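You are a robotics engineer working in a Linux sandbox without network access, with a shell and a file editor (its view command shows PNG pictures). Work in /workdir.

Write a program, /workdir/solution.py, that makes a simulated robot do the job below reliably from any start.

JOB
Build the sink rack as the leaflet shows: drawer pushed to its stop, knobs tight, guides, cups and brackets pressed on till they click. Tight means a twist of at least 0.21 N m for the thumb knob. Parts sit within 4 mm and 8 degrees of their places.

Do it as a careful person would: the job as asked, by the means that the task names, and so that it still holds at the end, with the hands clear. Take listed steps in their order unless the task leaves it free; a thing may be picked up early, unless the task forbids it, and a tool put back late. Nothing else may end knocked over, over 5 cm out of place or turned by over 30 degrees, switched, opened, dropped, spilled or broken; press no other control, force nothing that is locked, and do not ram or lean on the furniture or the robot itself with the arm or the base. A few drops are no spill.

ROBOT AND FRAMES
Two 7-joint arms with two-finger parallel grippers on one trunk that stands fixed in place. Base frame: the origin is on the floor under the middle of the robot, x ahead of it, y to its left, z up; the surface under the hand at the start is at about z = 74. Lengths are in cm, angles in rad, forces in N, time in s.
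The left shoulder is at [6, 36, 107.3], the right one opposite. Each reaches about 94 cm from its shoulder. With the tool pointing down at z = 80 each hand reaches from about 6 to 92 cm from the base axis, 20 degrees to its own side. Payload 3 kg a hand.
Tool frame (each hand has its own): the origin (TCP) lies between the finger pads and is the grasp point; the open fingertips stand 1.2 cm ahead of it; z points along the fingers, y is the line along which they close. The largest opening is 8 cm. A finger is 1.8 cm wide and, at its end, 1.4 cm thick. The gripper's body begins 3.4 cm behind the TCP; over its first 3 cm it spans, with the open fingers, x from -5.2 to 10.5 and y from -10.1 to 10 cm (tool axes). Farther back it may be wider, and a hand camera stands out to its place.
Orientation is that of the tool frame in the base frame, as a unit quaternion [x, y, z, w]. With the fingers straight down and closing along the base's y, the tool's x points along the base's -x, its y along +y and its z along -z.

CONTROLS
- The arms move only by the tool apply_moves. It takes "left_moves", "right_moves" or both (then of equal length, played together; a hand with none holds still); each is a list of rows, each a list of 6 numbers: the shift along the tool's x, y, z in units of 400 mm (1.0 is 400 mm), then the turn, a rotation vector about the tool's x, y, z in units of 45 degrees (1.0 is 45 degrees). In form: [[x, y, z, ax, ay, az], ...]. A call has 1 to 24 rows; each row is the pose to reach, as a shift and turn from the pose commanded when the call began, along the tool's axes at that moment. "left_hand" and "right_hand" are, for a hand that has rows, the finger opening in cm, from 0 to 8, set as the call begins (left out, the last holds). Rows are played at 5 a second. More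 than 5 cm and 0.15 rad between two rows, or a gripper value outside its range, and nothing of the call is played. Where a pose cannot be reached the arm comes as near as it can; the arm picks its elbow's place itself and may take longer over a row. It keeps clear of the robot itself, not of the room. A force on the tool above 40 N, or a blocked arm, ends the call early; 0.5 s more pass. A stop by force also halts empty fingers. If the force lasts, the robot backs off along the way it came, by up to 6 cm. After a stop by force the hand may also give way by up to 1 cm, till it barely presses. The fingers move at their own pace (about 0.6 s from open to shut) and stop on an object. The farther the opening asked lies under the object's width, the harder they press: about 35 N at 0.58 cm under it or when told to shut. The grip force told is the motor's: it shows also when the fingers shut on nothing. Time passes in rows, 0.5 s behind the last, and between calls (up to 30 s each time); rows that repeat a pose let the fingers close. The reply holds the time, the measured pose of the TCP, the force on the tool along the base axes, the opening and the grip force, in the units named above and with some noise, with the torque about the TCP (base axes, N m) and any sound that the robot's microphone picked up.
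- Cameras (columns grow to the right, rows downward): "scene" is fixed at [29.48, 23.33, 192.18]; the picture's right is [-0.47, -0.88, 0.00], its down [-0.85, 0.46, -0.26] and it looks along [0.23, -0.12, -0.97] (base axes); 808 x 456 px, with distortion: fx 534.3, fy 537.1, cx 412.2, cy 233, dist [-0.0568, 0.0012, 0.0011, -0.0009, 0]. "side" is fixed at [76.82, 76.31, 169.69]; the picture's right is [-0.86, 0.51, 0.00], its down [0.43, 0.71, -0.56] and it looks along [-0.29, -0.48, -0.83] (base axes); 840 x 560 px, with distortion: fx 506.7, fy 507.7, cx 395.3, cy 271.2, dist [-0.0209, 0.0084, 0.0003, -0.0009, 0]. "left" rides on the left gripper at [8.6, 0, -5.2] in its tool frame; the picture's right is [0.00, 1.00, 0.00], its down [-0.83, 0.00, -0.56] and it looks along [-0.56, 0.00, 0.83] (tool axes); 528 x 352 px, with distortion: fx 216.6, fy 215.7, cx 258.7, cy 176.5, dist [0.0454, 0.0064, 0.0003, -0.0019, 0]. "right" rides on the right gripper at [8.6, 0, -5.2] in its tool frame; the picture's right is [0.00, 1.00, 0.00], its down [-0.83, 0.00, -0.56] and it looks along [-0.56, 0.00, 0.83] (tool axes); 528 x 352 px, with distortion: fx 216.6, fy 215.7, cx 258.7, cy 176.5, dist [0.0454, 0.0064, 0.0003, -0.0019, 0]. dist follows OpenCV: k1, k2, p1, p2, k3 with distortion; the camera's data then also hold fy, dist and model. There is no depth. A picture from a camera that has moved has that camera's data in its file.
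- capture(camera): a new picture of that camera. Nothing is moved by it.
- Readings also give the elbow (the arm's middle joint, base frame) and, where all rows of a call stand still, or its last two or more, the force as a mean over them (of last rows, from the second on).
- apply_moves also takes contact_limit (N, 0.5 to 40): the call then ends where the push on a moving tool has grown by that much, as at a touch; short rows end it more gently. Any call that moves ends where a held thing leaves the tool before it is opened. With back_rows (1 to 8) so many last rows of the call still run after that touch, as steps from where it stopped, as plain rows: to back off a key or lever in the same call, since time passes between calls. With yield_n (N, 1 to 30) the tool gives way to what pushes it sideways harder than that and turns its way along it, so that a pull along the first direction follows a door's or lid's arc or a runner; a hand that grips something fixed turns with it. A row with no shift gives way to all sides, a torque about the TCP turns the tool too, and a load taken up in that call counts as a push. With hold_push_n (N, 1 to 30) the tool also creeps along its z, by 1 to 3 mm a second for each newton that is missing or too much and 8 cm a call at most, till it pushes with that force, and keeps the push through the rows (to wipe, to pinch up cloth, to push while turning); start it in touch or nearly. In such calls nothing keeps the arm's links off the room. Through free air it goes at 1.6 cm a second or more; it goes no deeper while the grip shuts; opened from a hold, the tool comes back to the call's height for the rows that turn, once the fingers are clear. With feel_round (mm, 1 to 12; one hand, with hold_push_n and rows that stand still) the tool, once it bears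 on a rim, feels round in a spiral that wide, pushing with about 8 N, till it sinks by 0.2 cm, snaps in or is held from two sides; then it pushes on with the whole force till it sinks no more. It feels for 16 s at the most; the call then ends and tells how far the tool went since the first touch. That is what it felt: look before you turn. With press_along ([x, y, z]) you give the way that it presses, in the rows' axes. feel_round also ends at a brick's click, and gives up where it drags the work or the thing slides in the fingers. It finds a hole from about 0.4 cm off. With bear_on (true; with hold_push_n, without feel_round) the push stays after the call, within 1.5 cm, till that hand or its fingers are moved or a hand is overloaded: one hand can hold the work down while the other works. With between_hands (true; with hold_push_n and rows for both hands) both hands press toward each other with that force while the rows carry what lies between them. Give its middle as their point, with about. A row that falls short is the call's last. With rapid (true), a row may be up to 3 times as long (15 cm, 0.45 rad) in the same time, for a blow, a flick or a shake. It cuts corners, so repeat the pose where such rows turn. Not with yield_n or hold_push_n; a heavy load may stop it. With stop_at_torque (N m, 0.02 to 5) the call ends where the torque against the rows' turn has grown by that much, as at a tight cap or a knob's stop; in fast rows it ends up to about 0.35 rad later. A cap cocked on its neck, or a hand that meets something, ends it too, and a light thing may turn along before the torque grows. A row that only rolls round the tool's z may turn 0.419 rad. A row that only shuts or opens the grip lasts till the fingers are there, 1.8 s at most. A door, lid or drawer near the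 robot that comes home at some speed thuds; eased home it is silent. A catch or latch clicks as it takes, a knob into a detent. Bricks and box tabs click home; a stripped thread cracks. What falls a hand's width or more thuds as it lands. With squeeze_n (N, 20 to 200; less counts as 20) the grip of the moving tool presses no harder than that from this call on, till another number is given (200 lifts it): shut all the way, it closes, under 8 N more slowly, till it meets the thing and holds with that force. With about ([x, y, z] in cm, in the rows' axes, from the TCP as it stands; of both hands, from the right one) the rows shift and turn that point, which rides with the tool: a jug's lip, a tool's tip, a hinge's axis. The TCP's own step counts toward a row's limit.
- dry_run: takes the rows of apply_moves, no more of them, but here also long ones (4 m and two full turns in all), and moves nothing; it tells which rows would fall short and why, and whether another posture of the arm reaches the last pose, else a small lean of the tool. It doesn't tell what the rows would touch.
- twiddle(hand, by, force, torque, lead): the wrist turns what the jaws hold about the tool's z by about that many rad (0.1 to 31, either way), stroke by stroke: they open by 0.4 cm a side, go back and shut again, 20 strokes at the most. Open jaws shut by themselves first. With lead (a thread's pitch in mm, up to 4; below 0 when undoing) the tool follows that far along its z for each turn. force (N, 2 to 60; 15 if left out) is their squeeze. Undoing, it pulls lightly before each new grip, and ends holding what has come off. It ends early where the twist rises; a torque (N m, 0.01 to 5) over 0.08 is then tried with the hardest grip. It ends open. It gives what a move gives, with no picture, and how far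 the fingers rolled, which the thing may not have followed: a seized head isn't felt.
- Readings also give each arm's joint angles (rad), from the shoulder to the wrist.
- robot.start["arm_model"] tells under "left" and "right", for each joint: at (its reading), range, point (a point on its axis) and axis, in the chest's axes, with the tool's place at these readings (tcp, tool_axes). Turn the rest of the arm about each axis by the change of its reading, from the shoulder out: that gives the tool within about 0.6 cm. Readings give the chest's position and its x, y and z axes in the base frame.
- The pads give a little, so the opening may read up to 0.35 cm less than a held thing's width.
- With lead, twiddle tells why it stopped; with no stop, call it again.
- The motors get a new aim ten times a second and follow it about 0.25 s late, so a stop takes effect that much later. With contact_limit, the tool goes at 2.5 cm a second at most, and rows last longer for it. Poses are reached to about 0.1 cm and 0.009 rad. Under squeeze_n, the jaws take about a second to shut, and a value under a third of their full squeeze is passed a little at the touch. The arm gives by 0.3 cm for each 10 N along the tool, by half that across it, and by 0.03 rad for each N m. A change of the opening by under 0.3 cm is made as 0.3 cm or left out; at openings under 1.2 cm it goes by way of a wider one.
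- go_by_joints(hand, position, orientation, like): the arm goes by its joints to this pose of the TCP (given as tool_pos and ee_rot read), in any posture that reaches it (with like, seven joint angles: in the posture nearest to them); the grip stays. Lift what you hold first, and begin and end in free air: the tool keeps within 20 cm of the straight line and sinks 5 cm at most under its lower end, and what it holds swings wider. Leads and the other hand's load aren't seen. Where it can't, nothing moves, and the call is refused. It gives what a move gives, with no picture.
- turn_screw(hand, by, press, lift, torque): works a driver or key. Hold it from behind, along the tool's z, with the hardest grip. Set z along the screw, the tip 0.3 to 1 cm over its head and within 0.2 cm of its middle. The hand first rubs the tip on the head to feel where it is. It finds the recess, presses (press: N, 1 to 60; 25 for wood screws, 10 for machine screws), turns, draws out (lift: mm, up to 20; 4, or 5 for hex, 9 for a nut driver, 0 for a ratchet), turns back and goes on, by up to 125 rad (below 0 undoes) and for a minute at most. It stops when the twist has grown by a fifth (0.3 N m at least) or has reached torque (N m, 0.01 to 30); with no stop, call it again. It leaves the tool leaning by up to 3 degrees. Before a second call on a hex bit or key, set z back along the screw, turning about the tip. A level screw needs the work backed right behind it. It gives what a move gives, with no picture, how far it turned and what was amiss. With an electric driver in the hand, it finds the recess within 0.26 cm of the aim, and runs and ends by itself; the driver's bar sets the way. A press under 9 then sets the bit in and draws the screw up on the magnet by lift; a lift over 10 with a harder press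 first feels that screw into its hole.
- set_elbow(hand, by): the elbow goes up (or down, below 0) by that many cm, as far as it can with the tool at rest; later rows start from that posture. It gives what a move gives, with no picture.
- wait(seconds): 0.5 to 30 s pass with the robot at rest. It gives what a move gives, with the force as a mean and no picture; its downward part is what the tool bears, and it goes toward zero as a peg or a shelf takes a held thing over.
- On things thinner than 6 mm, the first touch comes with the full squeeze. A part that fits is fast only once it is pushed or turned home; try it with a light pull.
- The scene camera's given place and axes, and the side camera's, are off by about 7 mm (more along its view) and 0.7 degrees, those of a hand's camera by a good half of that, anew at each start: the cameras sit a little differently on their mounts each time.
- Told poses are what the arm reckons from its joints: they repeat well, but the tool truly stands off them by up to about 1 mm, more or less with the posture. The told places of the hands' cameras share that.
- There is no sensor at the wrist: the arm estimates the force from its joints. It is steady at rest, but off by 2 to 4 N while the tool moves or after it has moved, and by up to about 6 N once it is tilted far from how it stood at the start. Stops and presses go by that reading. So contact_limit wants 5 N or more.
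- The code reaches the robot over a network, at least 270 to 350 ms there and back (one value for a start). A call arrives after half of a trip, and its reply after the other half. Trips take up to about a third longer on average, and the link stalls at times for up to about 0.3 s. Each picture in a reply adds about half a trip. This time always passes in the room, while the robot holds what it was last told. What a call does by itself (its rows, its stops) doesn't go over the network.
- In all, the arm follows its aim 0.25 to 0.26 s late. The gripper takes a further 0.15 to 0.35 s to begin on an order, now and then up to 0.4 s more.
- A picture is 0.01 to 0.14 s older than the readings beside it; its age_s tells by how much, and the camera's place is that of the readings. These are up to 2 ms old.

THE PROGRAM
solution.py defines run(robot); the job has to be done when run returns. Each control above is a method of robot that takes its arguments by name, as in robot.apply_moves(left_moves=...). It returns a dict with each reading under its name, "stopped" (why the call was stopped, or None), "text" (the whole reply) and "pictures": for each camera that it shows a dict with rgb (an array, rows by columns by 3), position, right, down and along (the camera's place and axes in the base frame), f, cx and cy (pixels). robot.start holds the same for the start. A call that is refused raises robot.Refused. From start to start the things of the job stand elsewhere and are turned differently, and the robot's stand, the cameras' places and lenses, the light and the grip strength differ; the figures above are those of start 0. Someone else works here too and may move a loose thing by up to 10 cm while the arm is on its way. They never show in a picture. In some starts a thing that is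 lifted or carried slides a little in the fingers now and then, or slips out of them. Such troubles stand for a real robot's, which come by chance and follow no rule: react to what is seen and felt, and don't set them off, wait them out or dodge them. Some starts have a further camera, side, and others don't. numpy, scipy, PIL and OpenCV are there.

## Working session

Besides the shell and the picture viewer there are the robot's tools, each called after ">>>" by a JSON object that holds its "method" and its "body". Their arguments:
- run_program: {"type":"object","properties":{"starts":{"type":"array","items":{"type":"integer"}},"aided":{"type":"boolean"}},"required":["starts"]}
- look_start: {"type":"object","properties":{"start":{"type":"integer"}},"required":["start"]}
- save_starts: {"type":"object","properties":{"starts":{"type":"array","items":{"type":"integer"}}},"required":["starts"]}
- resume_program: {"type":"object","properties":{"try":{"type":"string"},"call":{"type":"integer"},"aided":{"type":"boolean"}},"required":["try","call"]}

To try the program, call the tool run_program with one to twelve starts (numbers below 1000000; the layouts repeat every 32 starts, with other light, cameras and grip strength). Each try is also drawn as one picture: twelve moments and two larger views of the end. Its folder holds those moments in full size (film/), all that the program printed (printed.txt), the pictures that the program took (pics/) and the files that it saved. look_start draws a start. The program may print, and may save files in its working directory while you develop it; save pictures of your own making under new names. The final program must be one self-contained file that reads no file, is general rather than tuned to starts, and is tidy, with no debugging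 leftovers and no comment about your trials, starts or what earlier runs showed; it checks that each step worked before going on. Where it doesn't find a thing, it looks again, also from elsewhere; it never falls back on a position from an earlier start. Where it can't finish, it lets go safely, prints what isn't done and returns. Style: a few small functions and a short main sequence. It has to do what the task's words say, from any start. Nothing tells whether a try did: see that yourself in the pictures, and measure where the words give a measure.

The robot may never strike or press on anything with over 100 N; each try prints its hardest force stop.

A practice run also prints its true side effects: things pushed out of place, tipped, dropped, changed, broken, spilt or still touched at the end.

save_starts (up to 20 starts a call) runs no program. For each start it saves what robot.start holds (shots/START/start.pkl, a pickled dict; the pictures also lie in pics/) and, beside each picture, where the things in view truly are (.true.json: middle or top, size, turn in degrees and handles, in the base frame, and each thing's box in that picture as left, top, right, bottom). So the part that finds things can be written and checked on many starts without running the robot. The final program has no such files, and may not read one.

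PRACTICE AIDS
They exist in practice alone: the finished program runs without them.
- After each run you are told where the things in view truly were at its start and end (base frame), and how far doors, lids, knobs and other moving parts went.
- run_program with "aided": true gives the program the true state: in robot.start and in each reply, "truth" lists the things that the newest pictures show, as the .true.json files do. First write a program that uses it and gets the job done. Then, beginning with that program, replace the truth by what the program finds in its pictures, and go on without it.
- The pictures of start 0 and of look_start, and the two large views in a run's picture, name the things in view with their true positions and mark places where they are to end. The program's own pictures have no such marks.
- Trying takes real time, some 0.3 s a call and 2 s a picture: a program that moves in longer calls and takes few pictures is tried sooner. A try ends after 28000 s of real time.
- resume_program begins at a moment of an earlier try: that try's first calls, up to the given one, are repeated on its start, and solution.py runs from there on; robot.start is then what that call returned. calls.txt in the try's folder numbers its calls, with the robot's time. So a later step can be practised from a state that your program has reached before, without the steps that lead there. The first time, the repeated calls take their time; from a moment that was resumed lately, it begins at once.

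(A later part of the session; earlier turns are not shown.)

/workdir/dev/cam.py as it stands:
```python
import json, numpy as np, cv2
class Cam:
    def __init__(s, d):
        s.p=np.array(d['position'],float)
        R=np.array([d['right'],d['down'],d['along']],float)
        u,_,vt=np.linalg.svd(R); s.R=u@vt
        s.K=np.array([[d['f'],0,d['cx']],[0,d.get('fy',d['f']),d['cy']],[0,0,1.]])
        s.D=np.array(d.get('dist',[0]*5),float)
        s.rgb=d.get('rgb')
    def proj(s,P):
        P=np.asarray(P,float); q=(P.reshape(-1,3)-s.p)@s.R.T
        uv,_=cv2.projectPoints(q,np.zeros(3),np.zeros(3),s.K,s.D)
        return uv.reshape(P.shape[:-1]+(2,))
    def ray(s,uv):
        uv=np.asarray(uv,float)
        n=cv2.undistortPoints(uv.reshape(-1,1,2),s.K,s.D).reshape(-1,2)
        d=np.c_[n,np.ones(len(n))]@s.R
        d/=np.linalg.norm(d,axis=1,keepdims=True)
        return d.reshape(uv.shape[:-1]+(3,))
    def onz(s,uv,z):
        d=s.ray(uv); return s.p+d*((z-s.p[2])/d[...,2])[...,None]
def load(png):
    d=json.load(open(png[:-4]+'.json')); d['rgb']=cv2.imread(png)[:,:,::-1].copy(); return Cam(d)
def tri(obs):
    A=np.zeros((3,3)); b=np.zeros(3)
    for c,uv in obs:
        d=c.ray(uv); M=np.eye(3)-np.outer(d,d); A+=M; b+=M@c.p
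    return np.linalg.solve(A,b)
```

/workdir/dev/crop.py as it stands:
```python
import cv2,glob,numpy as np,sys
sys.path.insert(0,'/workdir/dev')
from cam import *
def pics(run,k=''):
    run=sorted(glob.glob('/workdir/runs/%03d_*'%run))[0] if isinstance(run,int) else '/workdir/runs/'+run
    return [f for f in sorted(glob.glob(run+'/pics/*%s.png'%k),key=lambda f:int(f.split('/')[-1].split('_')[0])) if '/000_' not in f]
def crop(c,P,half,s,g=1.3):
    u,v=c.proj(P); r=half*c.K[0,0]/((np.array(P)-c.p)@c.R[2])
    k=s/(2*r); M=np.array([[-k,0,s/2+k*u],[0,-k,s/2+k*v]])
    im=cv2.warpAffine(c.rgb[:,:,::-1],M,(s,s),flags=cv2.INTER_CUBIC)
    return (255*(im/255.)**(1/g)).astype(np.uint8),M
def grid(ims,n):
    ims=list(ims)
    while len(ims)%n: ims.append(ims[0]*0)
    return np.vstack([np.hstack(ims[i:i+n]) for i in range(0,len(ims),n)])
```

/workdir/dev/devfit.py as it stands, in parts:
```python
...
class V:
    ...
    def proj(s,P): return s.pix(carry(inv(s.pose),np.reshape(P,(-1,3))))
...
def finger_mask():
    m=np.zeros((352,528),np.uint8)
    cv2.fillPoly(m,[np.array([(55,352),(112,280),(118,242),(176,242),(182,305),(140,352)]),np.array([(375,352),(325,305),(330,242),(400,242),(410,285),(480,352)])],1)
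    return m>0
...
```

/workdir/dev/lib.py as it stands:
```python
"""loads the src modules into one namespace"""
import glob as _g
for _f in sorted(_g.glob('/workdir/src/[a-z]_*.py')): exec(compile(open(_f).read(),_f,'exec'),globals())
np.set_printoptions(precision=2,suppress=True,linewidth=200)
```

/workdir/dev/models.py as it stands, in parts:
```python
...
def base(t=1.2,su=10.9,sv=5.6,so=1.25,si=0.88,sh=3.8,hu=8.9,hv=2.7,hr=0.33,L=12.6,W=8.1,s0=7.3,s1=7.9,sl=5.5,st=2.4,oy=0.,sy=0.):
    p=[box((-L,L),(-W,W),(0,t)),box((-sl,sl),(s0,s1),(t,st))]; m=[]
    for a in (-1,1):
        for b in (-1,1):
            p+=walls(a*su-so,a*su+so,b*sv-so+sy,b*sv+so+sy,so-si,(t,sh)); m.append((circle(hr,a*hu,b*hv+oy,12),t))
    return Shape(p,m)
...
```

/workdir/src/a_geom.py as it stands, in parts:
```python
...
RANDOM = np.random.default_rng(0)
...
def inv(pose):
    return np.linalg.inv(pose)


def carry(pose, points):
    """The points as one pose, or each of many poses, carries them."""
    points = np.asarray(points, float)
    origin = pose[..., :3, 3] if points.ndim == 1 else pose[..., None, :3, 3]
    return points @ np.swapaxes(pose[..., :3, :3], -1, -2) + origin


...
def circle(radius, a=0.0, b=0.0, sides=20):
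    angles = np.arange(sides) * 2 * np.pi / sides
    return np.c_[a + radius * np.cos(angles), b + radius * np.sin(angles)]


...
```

View /workdir/v/a.png

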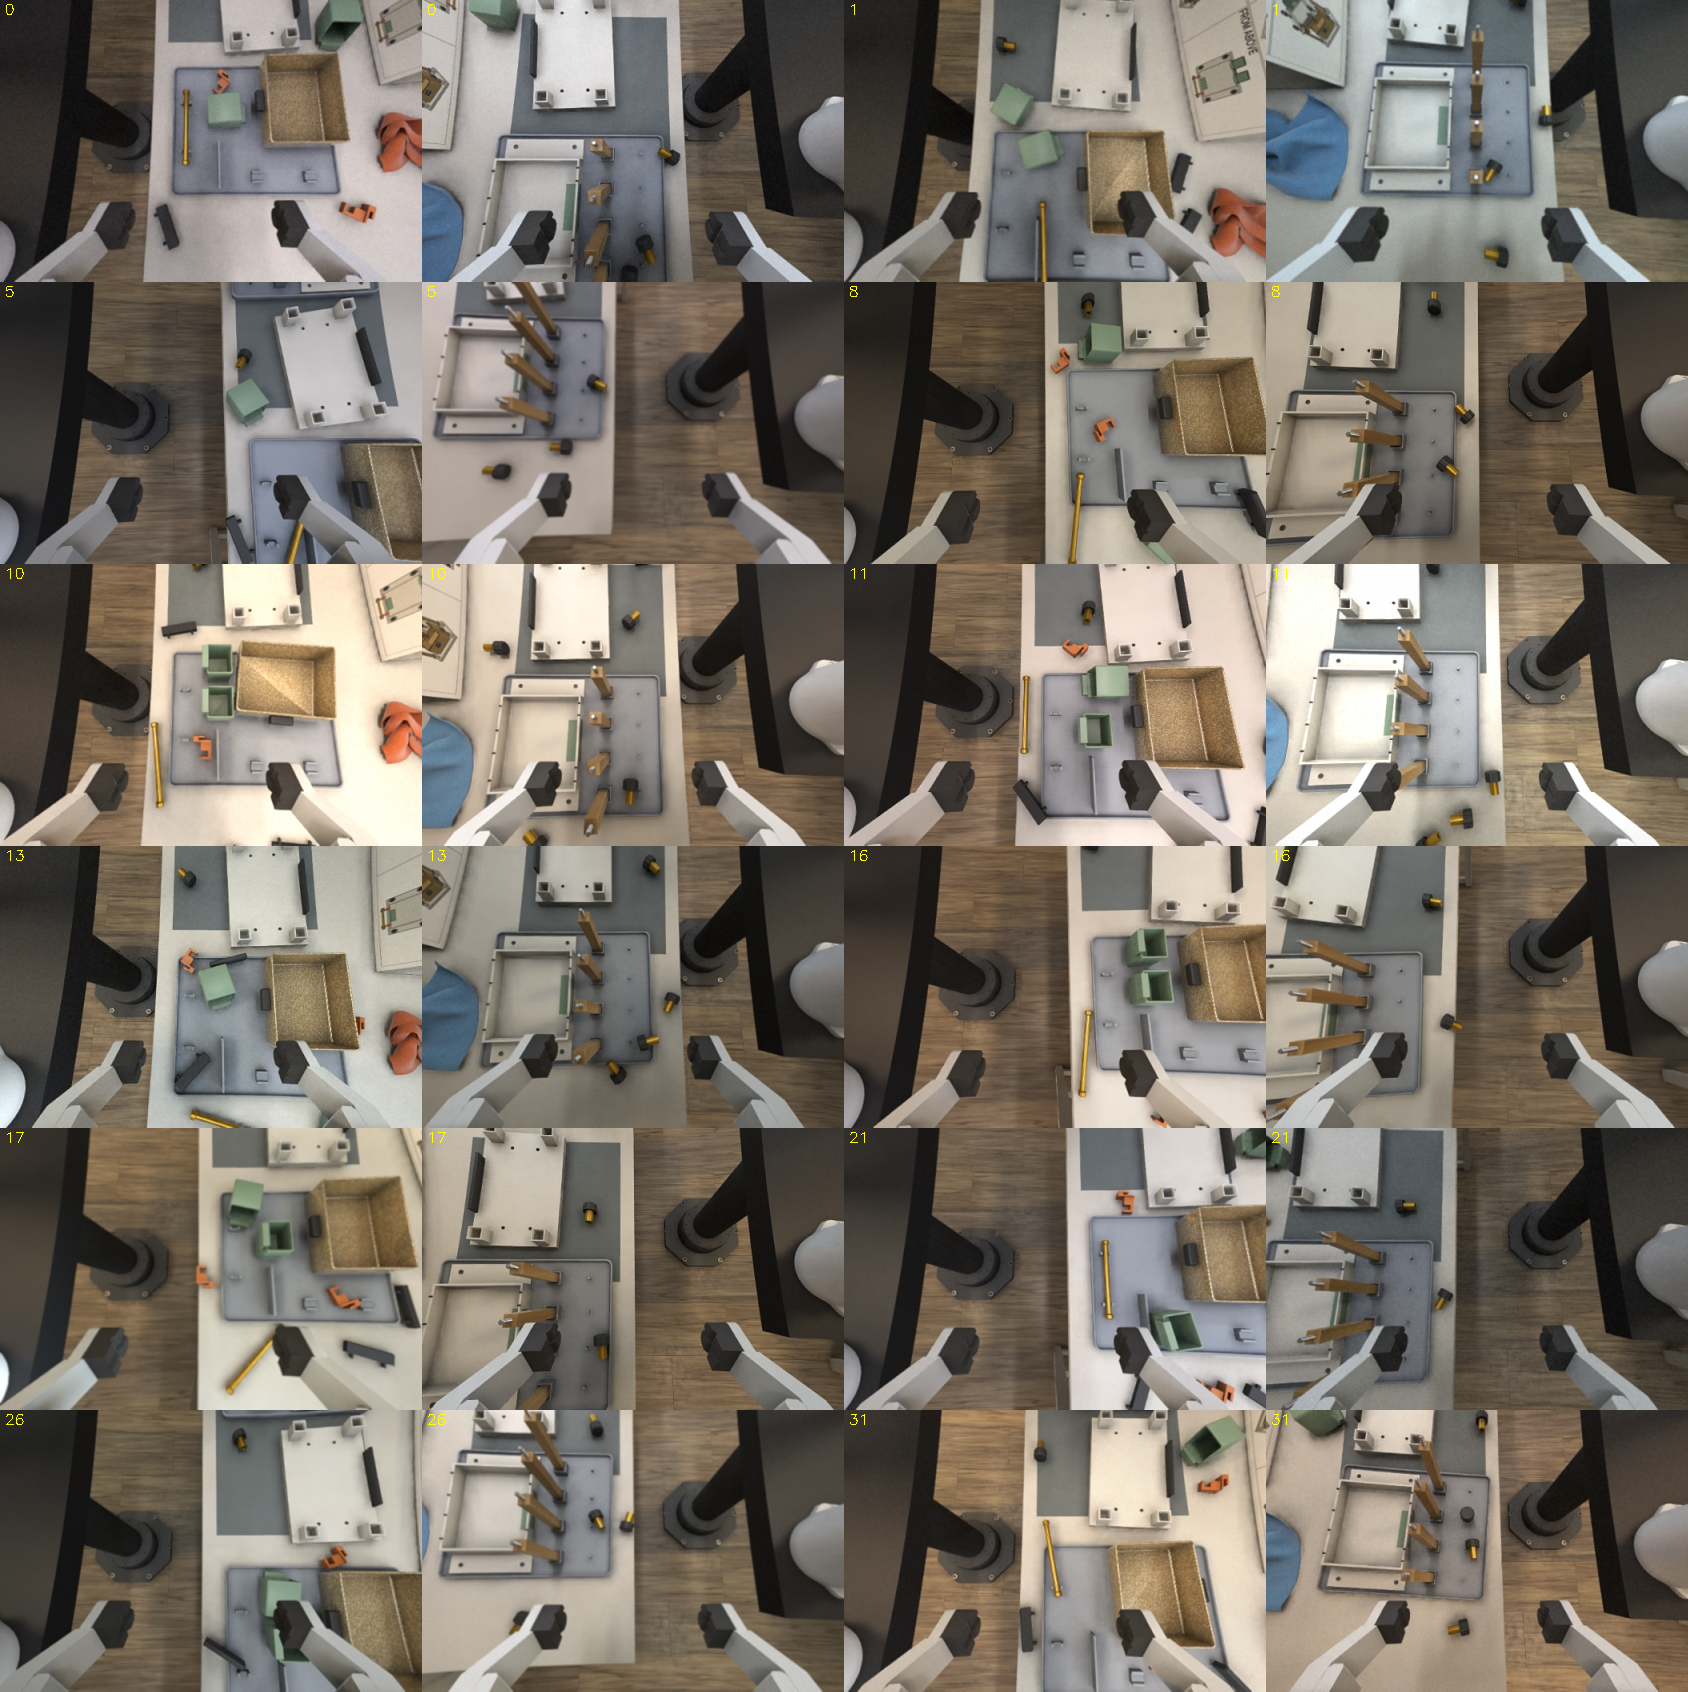

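```bash
cd /workdir/dev; cat > c1.py <<'E'
from lib import *
import json,glob
from devfit import V
from crop import pics
def truth(s): 
    T={}
    for f in glob.glob(f'/workdir/shots/{s}/pics/*.true.json'):
        for t in json.load(open(f))['things']: T[(t['name'],tuple(t['centre']))]=t
    return list(T.values())
def white(rgb):
    px=rgb[::4,::4].reshape(-1,3).astype(float); b=px.min(1); lo,hi=np.percentile(b,[88,97]); m=(b>=lo)&(b<=hi); return px[m].mean(0)
if __name__=='__main__':
  for run in ('010_start0','010_start2','011_start10','011_start21'):
    s=int(run.split('start')[1]); base=[t for t in truth(s) if t['name']=='rack base'][0]
    P=np.array([*base['centre'][:2],75.2]); print(run)
    for f in pics(run):
        v=V(f); u=v.proj(P)[0]; w=white(v.rgb)
        c=v.rgb[int(u[1])-2:int(u[1])+3,int(u[0])-2:int(u[0])+3].reshape(-1,3).mean(0).round() if 3<u[0]<520 and 3<u[1]<345 else ''
        print('  ',v.arm[0],'mean',v.rgb.mean().round(),'white',w.round(),(w/w[1]).round(2),'base',c)
E
python c1.py
```

```text
010_start0
   r mean 121.0 white [223. 214. 212.] [1.04 1.   0.99] base 
   r mean 131.0 white [228. 219. 217.] [1.04 1.   0.99] base 
   r mean 127.0 white [224. 215. 213.] [1.04 1.   0.99] base 
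   r mean 139.0 white [222. 213. 209.] [1.04 1.   0.98] base 
   r mean 98.0 white [171. 165. 163.] [1.04 1.   0.99] base 
   r mean 145.0 white [245. 236. 233.] [1.04 1.   0.99] base 
   r mean 112.0 white [192. 185. 183.] [1.04 1.   0.99] base 
   r mean 128.0 white [227. 218. 215.] [1.04 1.   0.98] base 
   r mean 117.0 white [204. 196. 194.] [1.04 1.   0.99] base 
   r mean 126.0 white [212. 204. 201.] [1.04 1.   0.99] base 
   r mean 122.0 white [197. 188. 183.] [1.05 1.   0.97] base [224. 217. 214.]
   r mean 172.0 white [242. 234. 231.] [1.04 1.   0.99] base [245. 237. 233.]
   r mean 155.0 white [221. 212. 210.] [1.04 1.   0.99] base [225. 215. 212.]
   r mean 168.0 white [239. 230. 227.] [1.04 1.   0.99] base [243. 234. 230.]
   r mean 158.0 white [226. 217. 215.] [1.04 1.   0.99] base [229. 220. 216.]
   r mean 158.0 white [226. 218. 215.] [1.04 1.   0.99] base [229. 220. 218.]
   r mean 111.0 white [180. 173. 170.] [1.04 1.   0.99] base [177. 168. 165.]
   l mean 124.0 white [240. 247. 254.] [0.97 1.   1.03] base 
010_start2
   r mean 128.0 white [217. 203. 183.] [1.07 1.   0.9 ] base 
   r mean 127.0 white [207. 194. 175.] [1.07 1.   0.9 ] base [208. 195. 174.]
   r mean 116.0 white [206. 192. 171.] [1.07 1.   0.89] base [224. 210. 188.]
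   r mean 93.0 white [187. 176. 158.] [1.06 1.   0.9 ] base [194. 182. 162.]
   r mean 108.0 white [208. 195. 177.] [1.06 1.   0.9 ] base 
   r mean 107.0 white [199. 185. 165.] [1.08 1.   0.9 ] base [229. 214. 190.]
   r mean 112.0 white [198. 183. 161.] [1.09 1.   0.88] base [187. 180. 158.]
   r mean 121.0 white [192. 179. 161.] [1.07 1.   0.9 ] base [197. 186. 167.]
   l mean 106.0 white [203. 185. 166.] [1.1 1.  0.9] base 
   l mean 111.0 white [215. 194. 172.] [1.11 1.   0.89] base [107.  94.  81.]
   l mean 94.0 white [183. 166. 147.] [1.11 1.   0.89] base [190. 174. 157.]
   l mean 96.0 white [188. 171. 154.] [1.1 1.  0.9] base [194. 177. 160.]
   l mean 94.0 white [200. 183. 166.] [1.09 1.   0.9 ] base 
   l mean 104.0 white [205. 186. 165.] [1.1  1.   0.89] base [189. 170. 151.]
   l mean 95.0 white [192. 173. 153.] [1.11 1.   0.88] base [194. 176. 157.]
   l mean 105.0 white [193. 175. 156.] [1.1  1.   0.89] base [167. 151. 135.]
   l mean 112.0 white [199. 181. 161.] [1.1  1.   0.89] base [198. 180. 160.]
   l mean 97.0 white [160. 141. 120.] [1.14 1.   0.85] base 
   l mean 86.0 white [158. 139. 119.] [1.13 1.   0.85] base 
   l mean 94.0 white [160. 141. 121.] [1.13 1.   0.86] base 
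   l mean 100.0 white [187. 167. 147.] [1.12 1.   0.88] base 
   l mean 85.0 white [173. 155. 136.] [1.12 1.   0.88] base [196. 177. 158.]
   l mean 100.0 white [183. 165. 146.] [1.11 1.   0.89] base [197. 180. 162.]
   l mean 98.0 white [166. 147. 128.] [1.13 1.   0.87] base 
   l mean 103.0 white [170. 152. 132.] [1.12 1.   0.87] base 
011_start10
   r mean 164.0 white [245. 227. 204.] [1.08 1.   0.9 ] base 
   r mean 158.0 white [254. 252. 231.] [1.01 1.   0.91] base 
   r mean 148.0 white [254. 251. 227.] [1.01 1.   0.91] base [255. 254. 226.]
   r mean 154.0 white [237. 219. 197.] [1.08 1.   0.9 ] base [246. 228. 203.]
   r mean 154.0 white [240. 218. 192.] [1.1  1.   0.88] base [253. 235. 210.]
   r mean 133.0 white [250. 231. 206.] [1.08 1.   0.89] base [254. 240. 214.]
   l mean 122.0 white [200. 187. 170.] [1.07 1.   0.91] base 
   l mean 114.0 white [203. 187. 168.] [1.08 1.   0.9 ] base 
   l mean 129.0 white [240. 227. 210.] [1.06 1.   0.92] base [255. 247. 233.]
   l mean 134.0 white [222. 210. 195.] [1.06 1.   0.93] base [237. 228. 214.]
   l mean 159.0 white [229. 218. 203.] [1.05 1.   0.93] base [201. 188. 173.]
011_start21
   r mean 150.0 white [226. 219. 216.] [1.03 1.   0.98] base 
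   r mean 127.0 white [229. 223. 220.] [1.03 1.   0.99] base 
   r mean 110.0 white [216. 211. 207.] [1.03 1.   0.98] base [219. 214. 210.]
   r mean 127.0 white [197. 192. 189.] [1.02 1.   0.99] base [199. 194. 191.]
   r mean 131.0 white [209. 202. 198.] [1.03 1.   0.98] base [213. 207. 203.]
   r mean 111.0 white [211. 205. 201.] [1.03 1.   0.98] base [226. 221. 217.]
   l mean 103.0 white [158. 157. 152.] [1.01 1.   0.97] base 
   l mean 79.0 white [135. 133. 127.] [1.01 1.   0.95] base 
   l mean 87.0 white [166. 166. 162.] [1.   1.   0.98] base [181. 182. 180.]
   l mean 107.0 white [171. 171. 169.] [1.   1.   0.99] base [191. 191. 188.]
   l mean 124.0 white [187. 188. 187.] [0.99 1.   1.  ] base [194. 194. 194.]
```

```bash
cd /workdir/dev; cat > c2.py <<'E'
from c1 import *
from devfit import finger_mask
import collections
fm=finger_mask()
def white(rgb):
    px=rgb[::4,::4].reshape(-1,3).astype(float); px=px[px.max(1)<252]; b=px.min(1); return px[b>=np.percentile(b,90)].mean(0)
S=collections.defaultdict(list)
for s in (0,1,5,8,10,11,13,16,17,21,26,31):
    T=truth(s); d=[t for t in T if t['name']=='rack drawer'][0]; sh=[t for t in T if t['name']=='rack shelf'][0];b=[t for t in T if t['name']=='rack base'][0]
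    pts=[(t['name'],np.array(t['centre']),0.3) for t in T if t['name'] not in('rack base','rack shelf')]
    c=np.array(sh['centre'])
    pts+=[('label',c+[-5.5,0,-1.3],0.5),('shelf',c+[0,0,-1.3],1),('tray',c+[-15.5,6.4,-1.6],0.6),('floor',np.array([d['centre'][0]-36,-10,74]),3),('mat',np.array([b['centre'][0]-10.5,b['centre'][1]+4,74]),0.6),('cloth',np.array([d['centre'][0]+21,d['centre'][1]-10,75]),1.5)]
    for t in T:
        if t['name']=='thumb knob' and 60<t['tilt']<110:
            a=np.radians(t['yaw']); 
    for f in pics(f'011_start{s}'):
        v=V(f); w=white(v.rgb); im=cv2.GaussianBlur(v.rgb.astype(np.float32),(0,0),0.7)/w
        for n,P,r in pts:
            q=carry(inv(v.pose),P)
            if q[2]<3 or np.abs(q[:2]/q[2]).max()>0.9: continue
            u=v.proj(P)[0].round().astype(int); k=int(r*216/q[2])
            if not(k<u[0]<527-k and k<u[1]<351-k) or fm[u[1],u[0]]: continue
            px=im[u[1]-k:u[1]+k+1,u[0]-k:u[0]+k+1].reshape(-1,3); S[n].append(px[RANDOM.integers(len(px),size=12)])
ims=[]
for n,p in S.items():
    p=np.vstack(p); im=np.full((300,300,3),255,np.uint8)
    a,b=np.log((p[:,0]+.02)/(p[:,1]+.02)),np.log((p[:,2]+.02)/(p[:,1]+.02))
    for g in np.arange(-2,2,0.25): 
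        cv2.line(im,(int(100+g*200),0),(int(100+g*200),300),(200,200,200) if g else (0,0,0)); cv2.line(im,(0,int(60-g*140)),(300,int(60-g*140)),(200,200,200) if g else (0,0,0))
    for x,y,c in zip(a,b,p): cv2.circle(im,(int(100+x*200),int(60-y*140)),1,tuple(int(k) for k in np.clip(c[::-1]*230,0,255)),-1)
    cv2.putText(im,n,(4,290),0,0.5,(0,0,255),1); ims.append(im)
    print(n,len(p),'G pct',np.percentile(p[:,1],[5,25,50,75,95]).round(2),'a',np.percentile(a,[10,50,90]).round(2),'b',np.percentile(b,[10,50,90]).round(2))
from crop import grid
cv2.imwrite('/workdir/v/a.png',grid(ims,5))
E
python c2.py
```

```text
rag rod 516 G pct [0.35 0.43 0.52 0.7  0.9 ] a [0.01 0.15 0.24] b [-0.89 -0.52 -0.01]
drawer guide 1152 G pct [0.19 0.26 0.3  0.34 0.4 ] a [-0.05 -0.02  0.02] b [-0.01  0.04  0.07]
cloth 420 G pct [0.31 0.4  0.46 0.54 0.77] a [0.12 0.5  0.62] b [-0.37 -0.2  -0.04]
rack drawer 780 G pct [0.57 0.64 0.77 0.94 1.18] a [-0.    0.11  0.14] b [-0.29 -0.22 -0.01]
brush cup 684 G pct [0.17 0.45 0.74 0.8  0.85] a [-0.19 -0.15 -0.12] b [-0.16 -0.1  -0.07]
rail bracket 540 G pct [0.29 0.47 0.54 0.6  0.72] a [0.14 0.42 0.54] b [-0.53 -0.32 -0.11]
floor 372 G pct [0.08 0.11 0.35 0.46 0.54] a [0.01 0.08 0.15] b [-0.2  -0.1  -0.01]
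mat 924 G pct [0.41 0.46 0.5  0.52 0.59] a [-0.08 -0.06 -0.04] b [0.02 0.03 0.05]
rack post 2304 G pct [0.28 0.35 0.42 0.47 0.56] a [0.18 0.21 0.26] b [-0.45 -0.38 -0.28]
thumb knob 2388 G pct [0.18 0.26 0.35 0.54 0.79] a [-0.    0.19  0.28] b [-1.18 -0.7   0.01]
label 852 G pct [0.41 0.51 0.59 0.67 0.82] a [-0.18 -0.15  0.01] b [-0.15 -0.11 -0.05]
shelf 852 G pct [0.79 0.87 0.94 1.03 1.12] a [-0.01  0.    0.02] b [-0.03 -0.01  0.01]
tray 660 G pct [0.37 0.46 0.57 0.66 0.77] a [-0.06 -0.03  0.2 ] b [-0.37  0.05  0.09]
```

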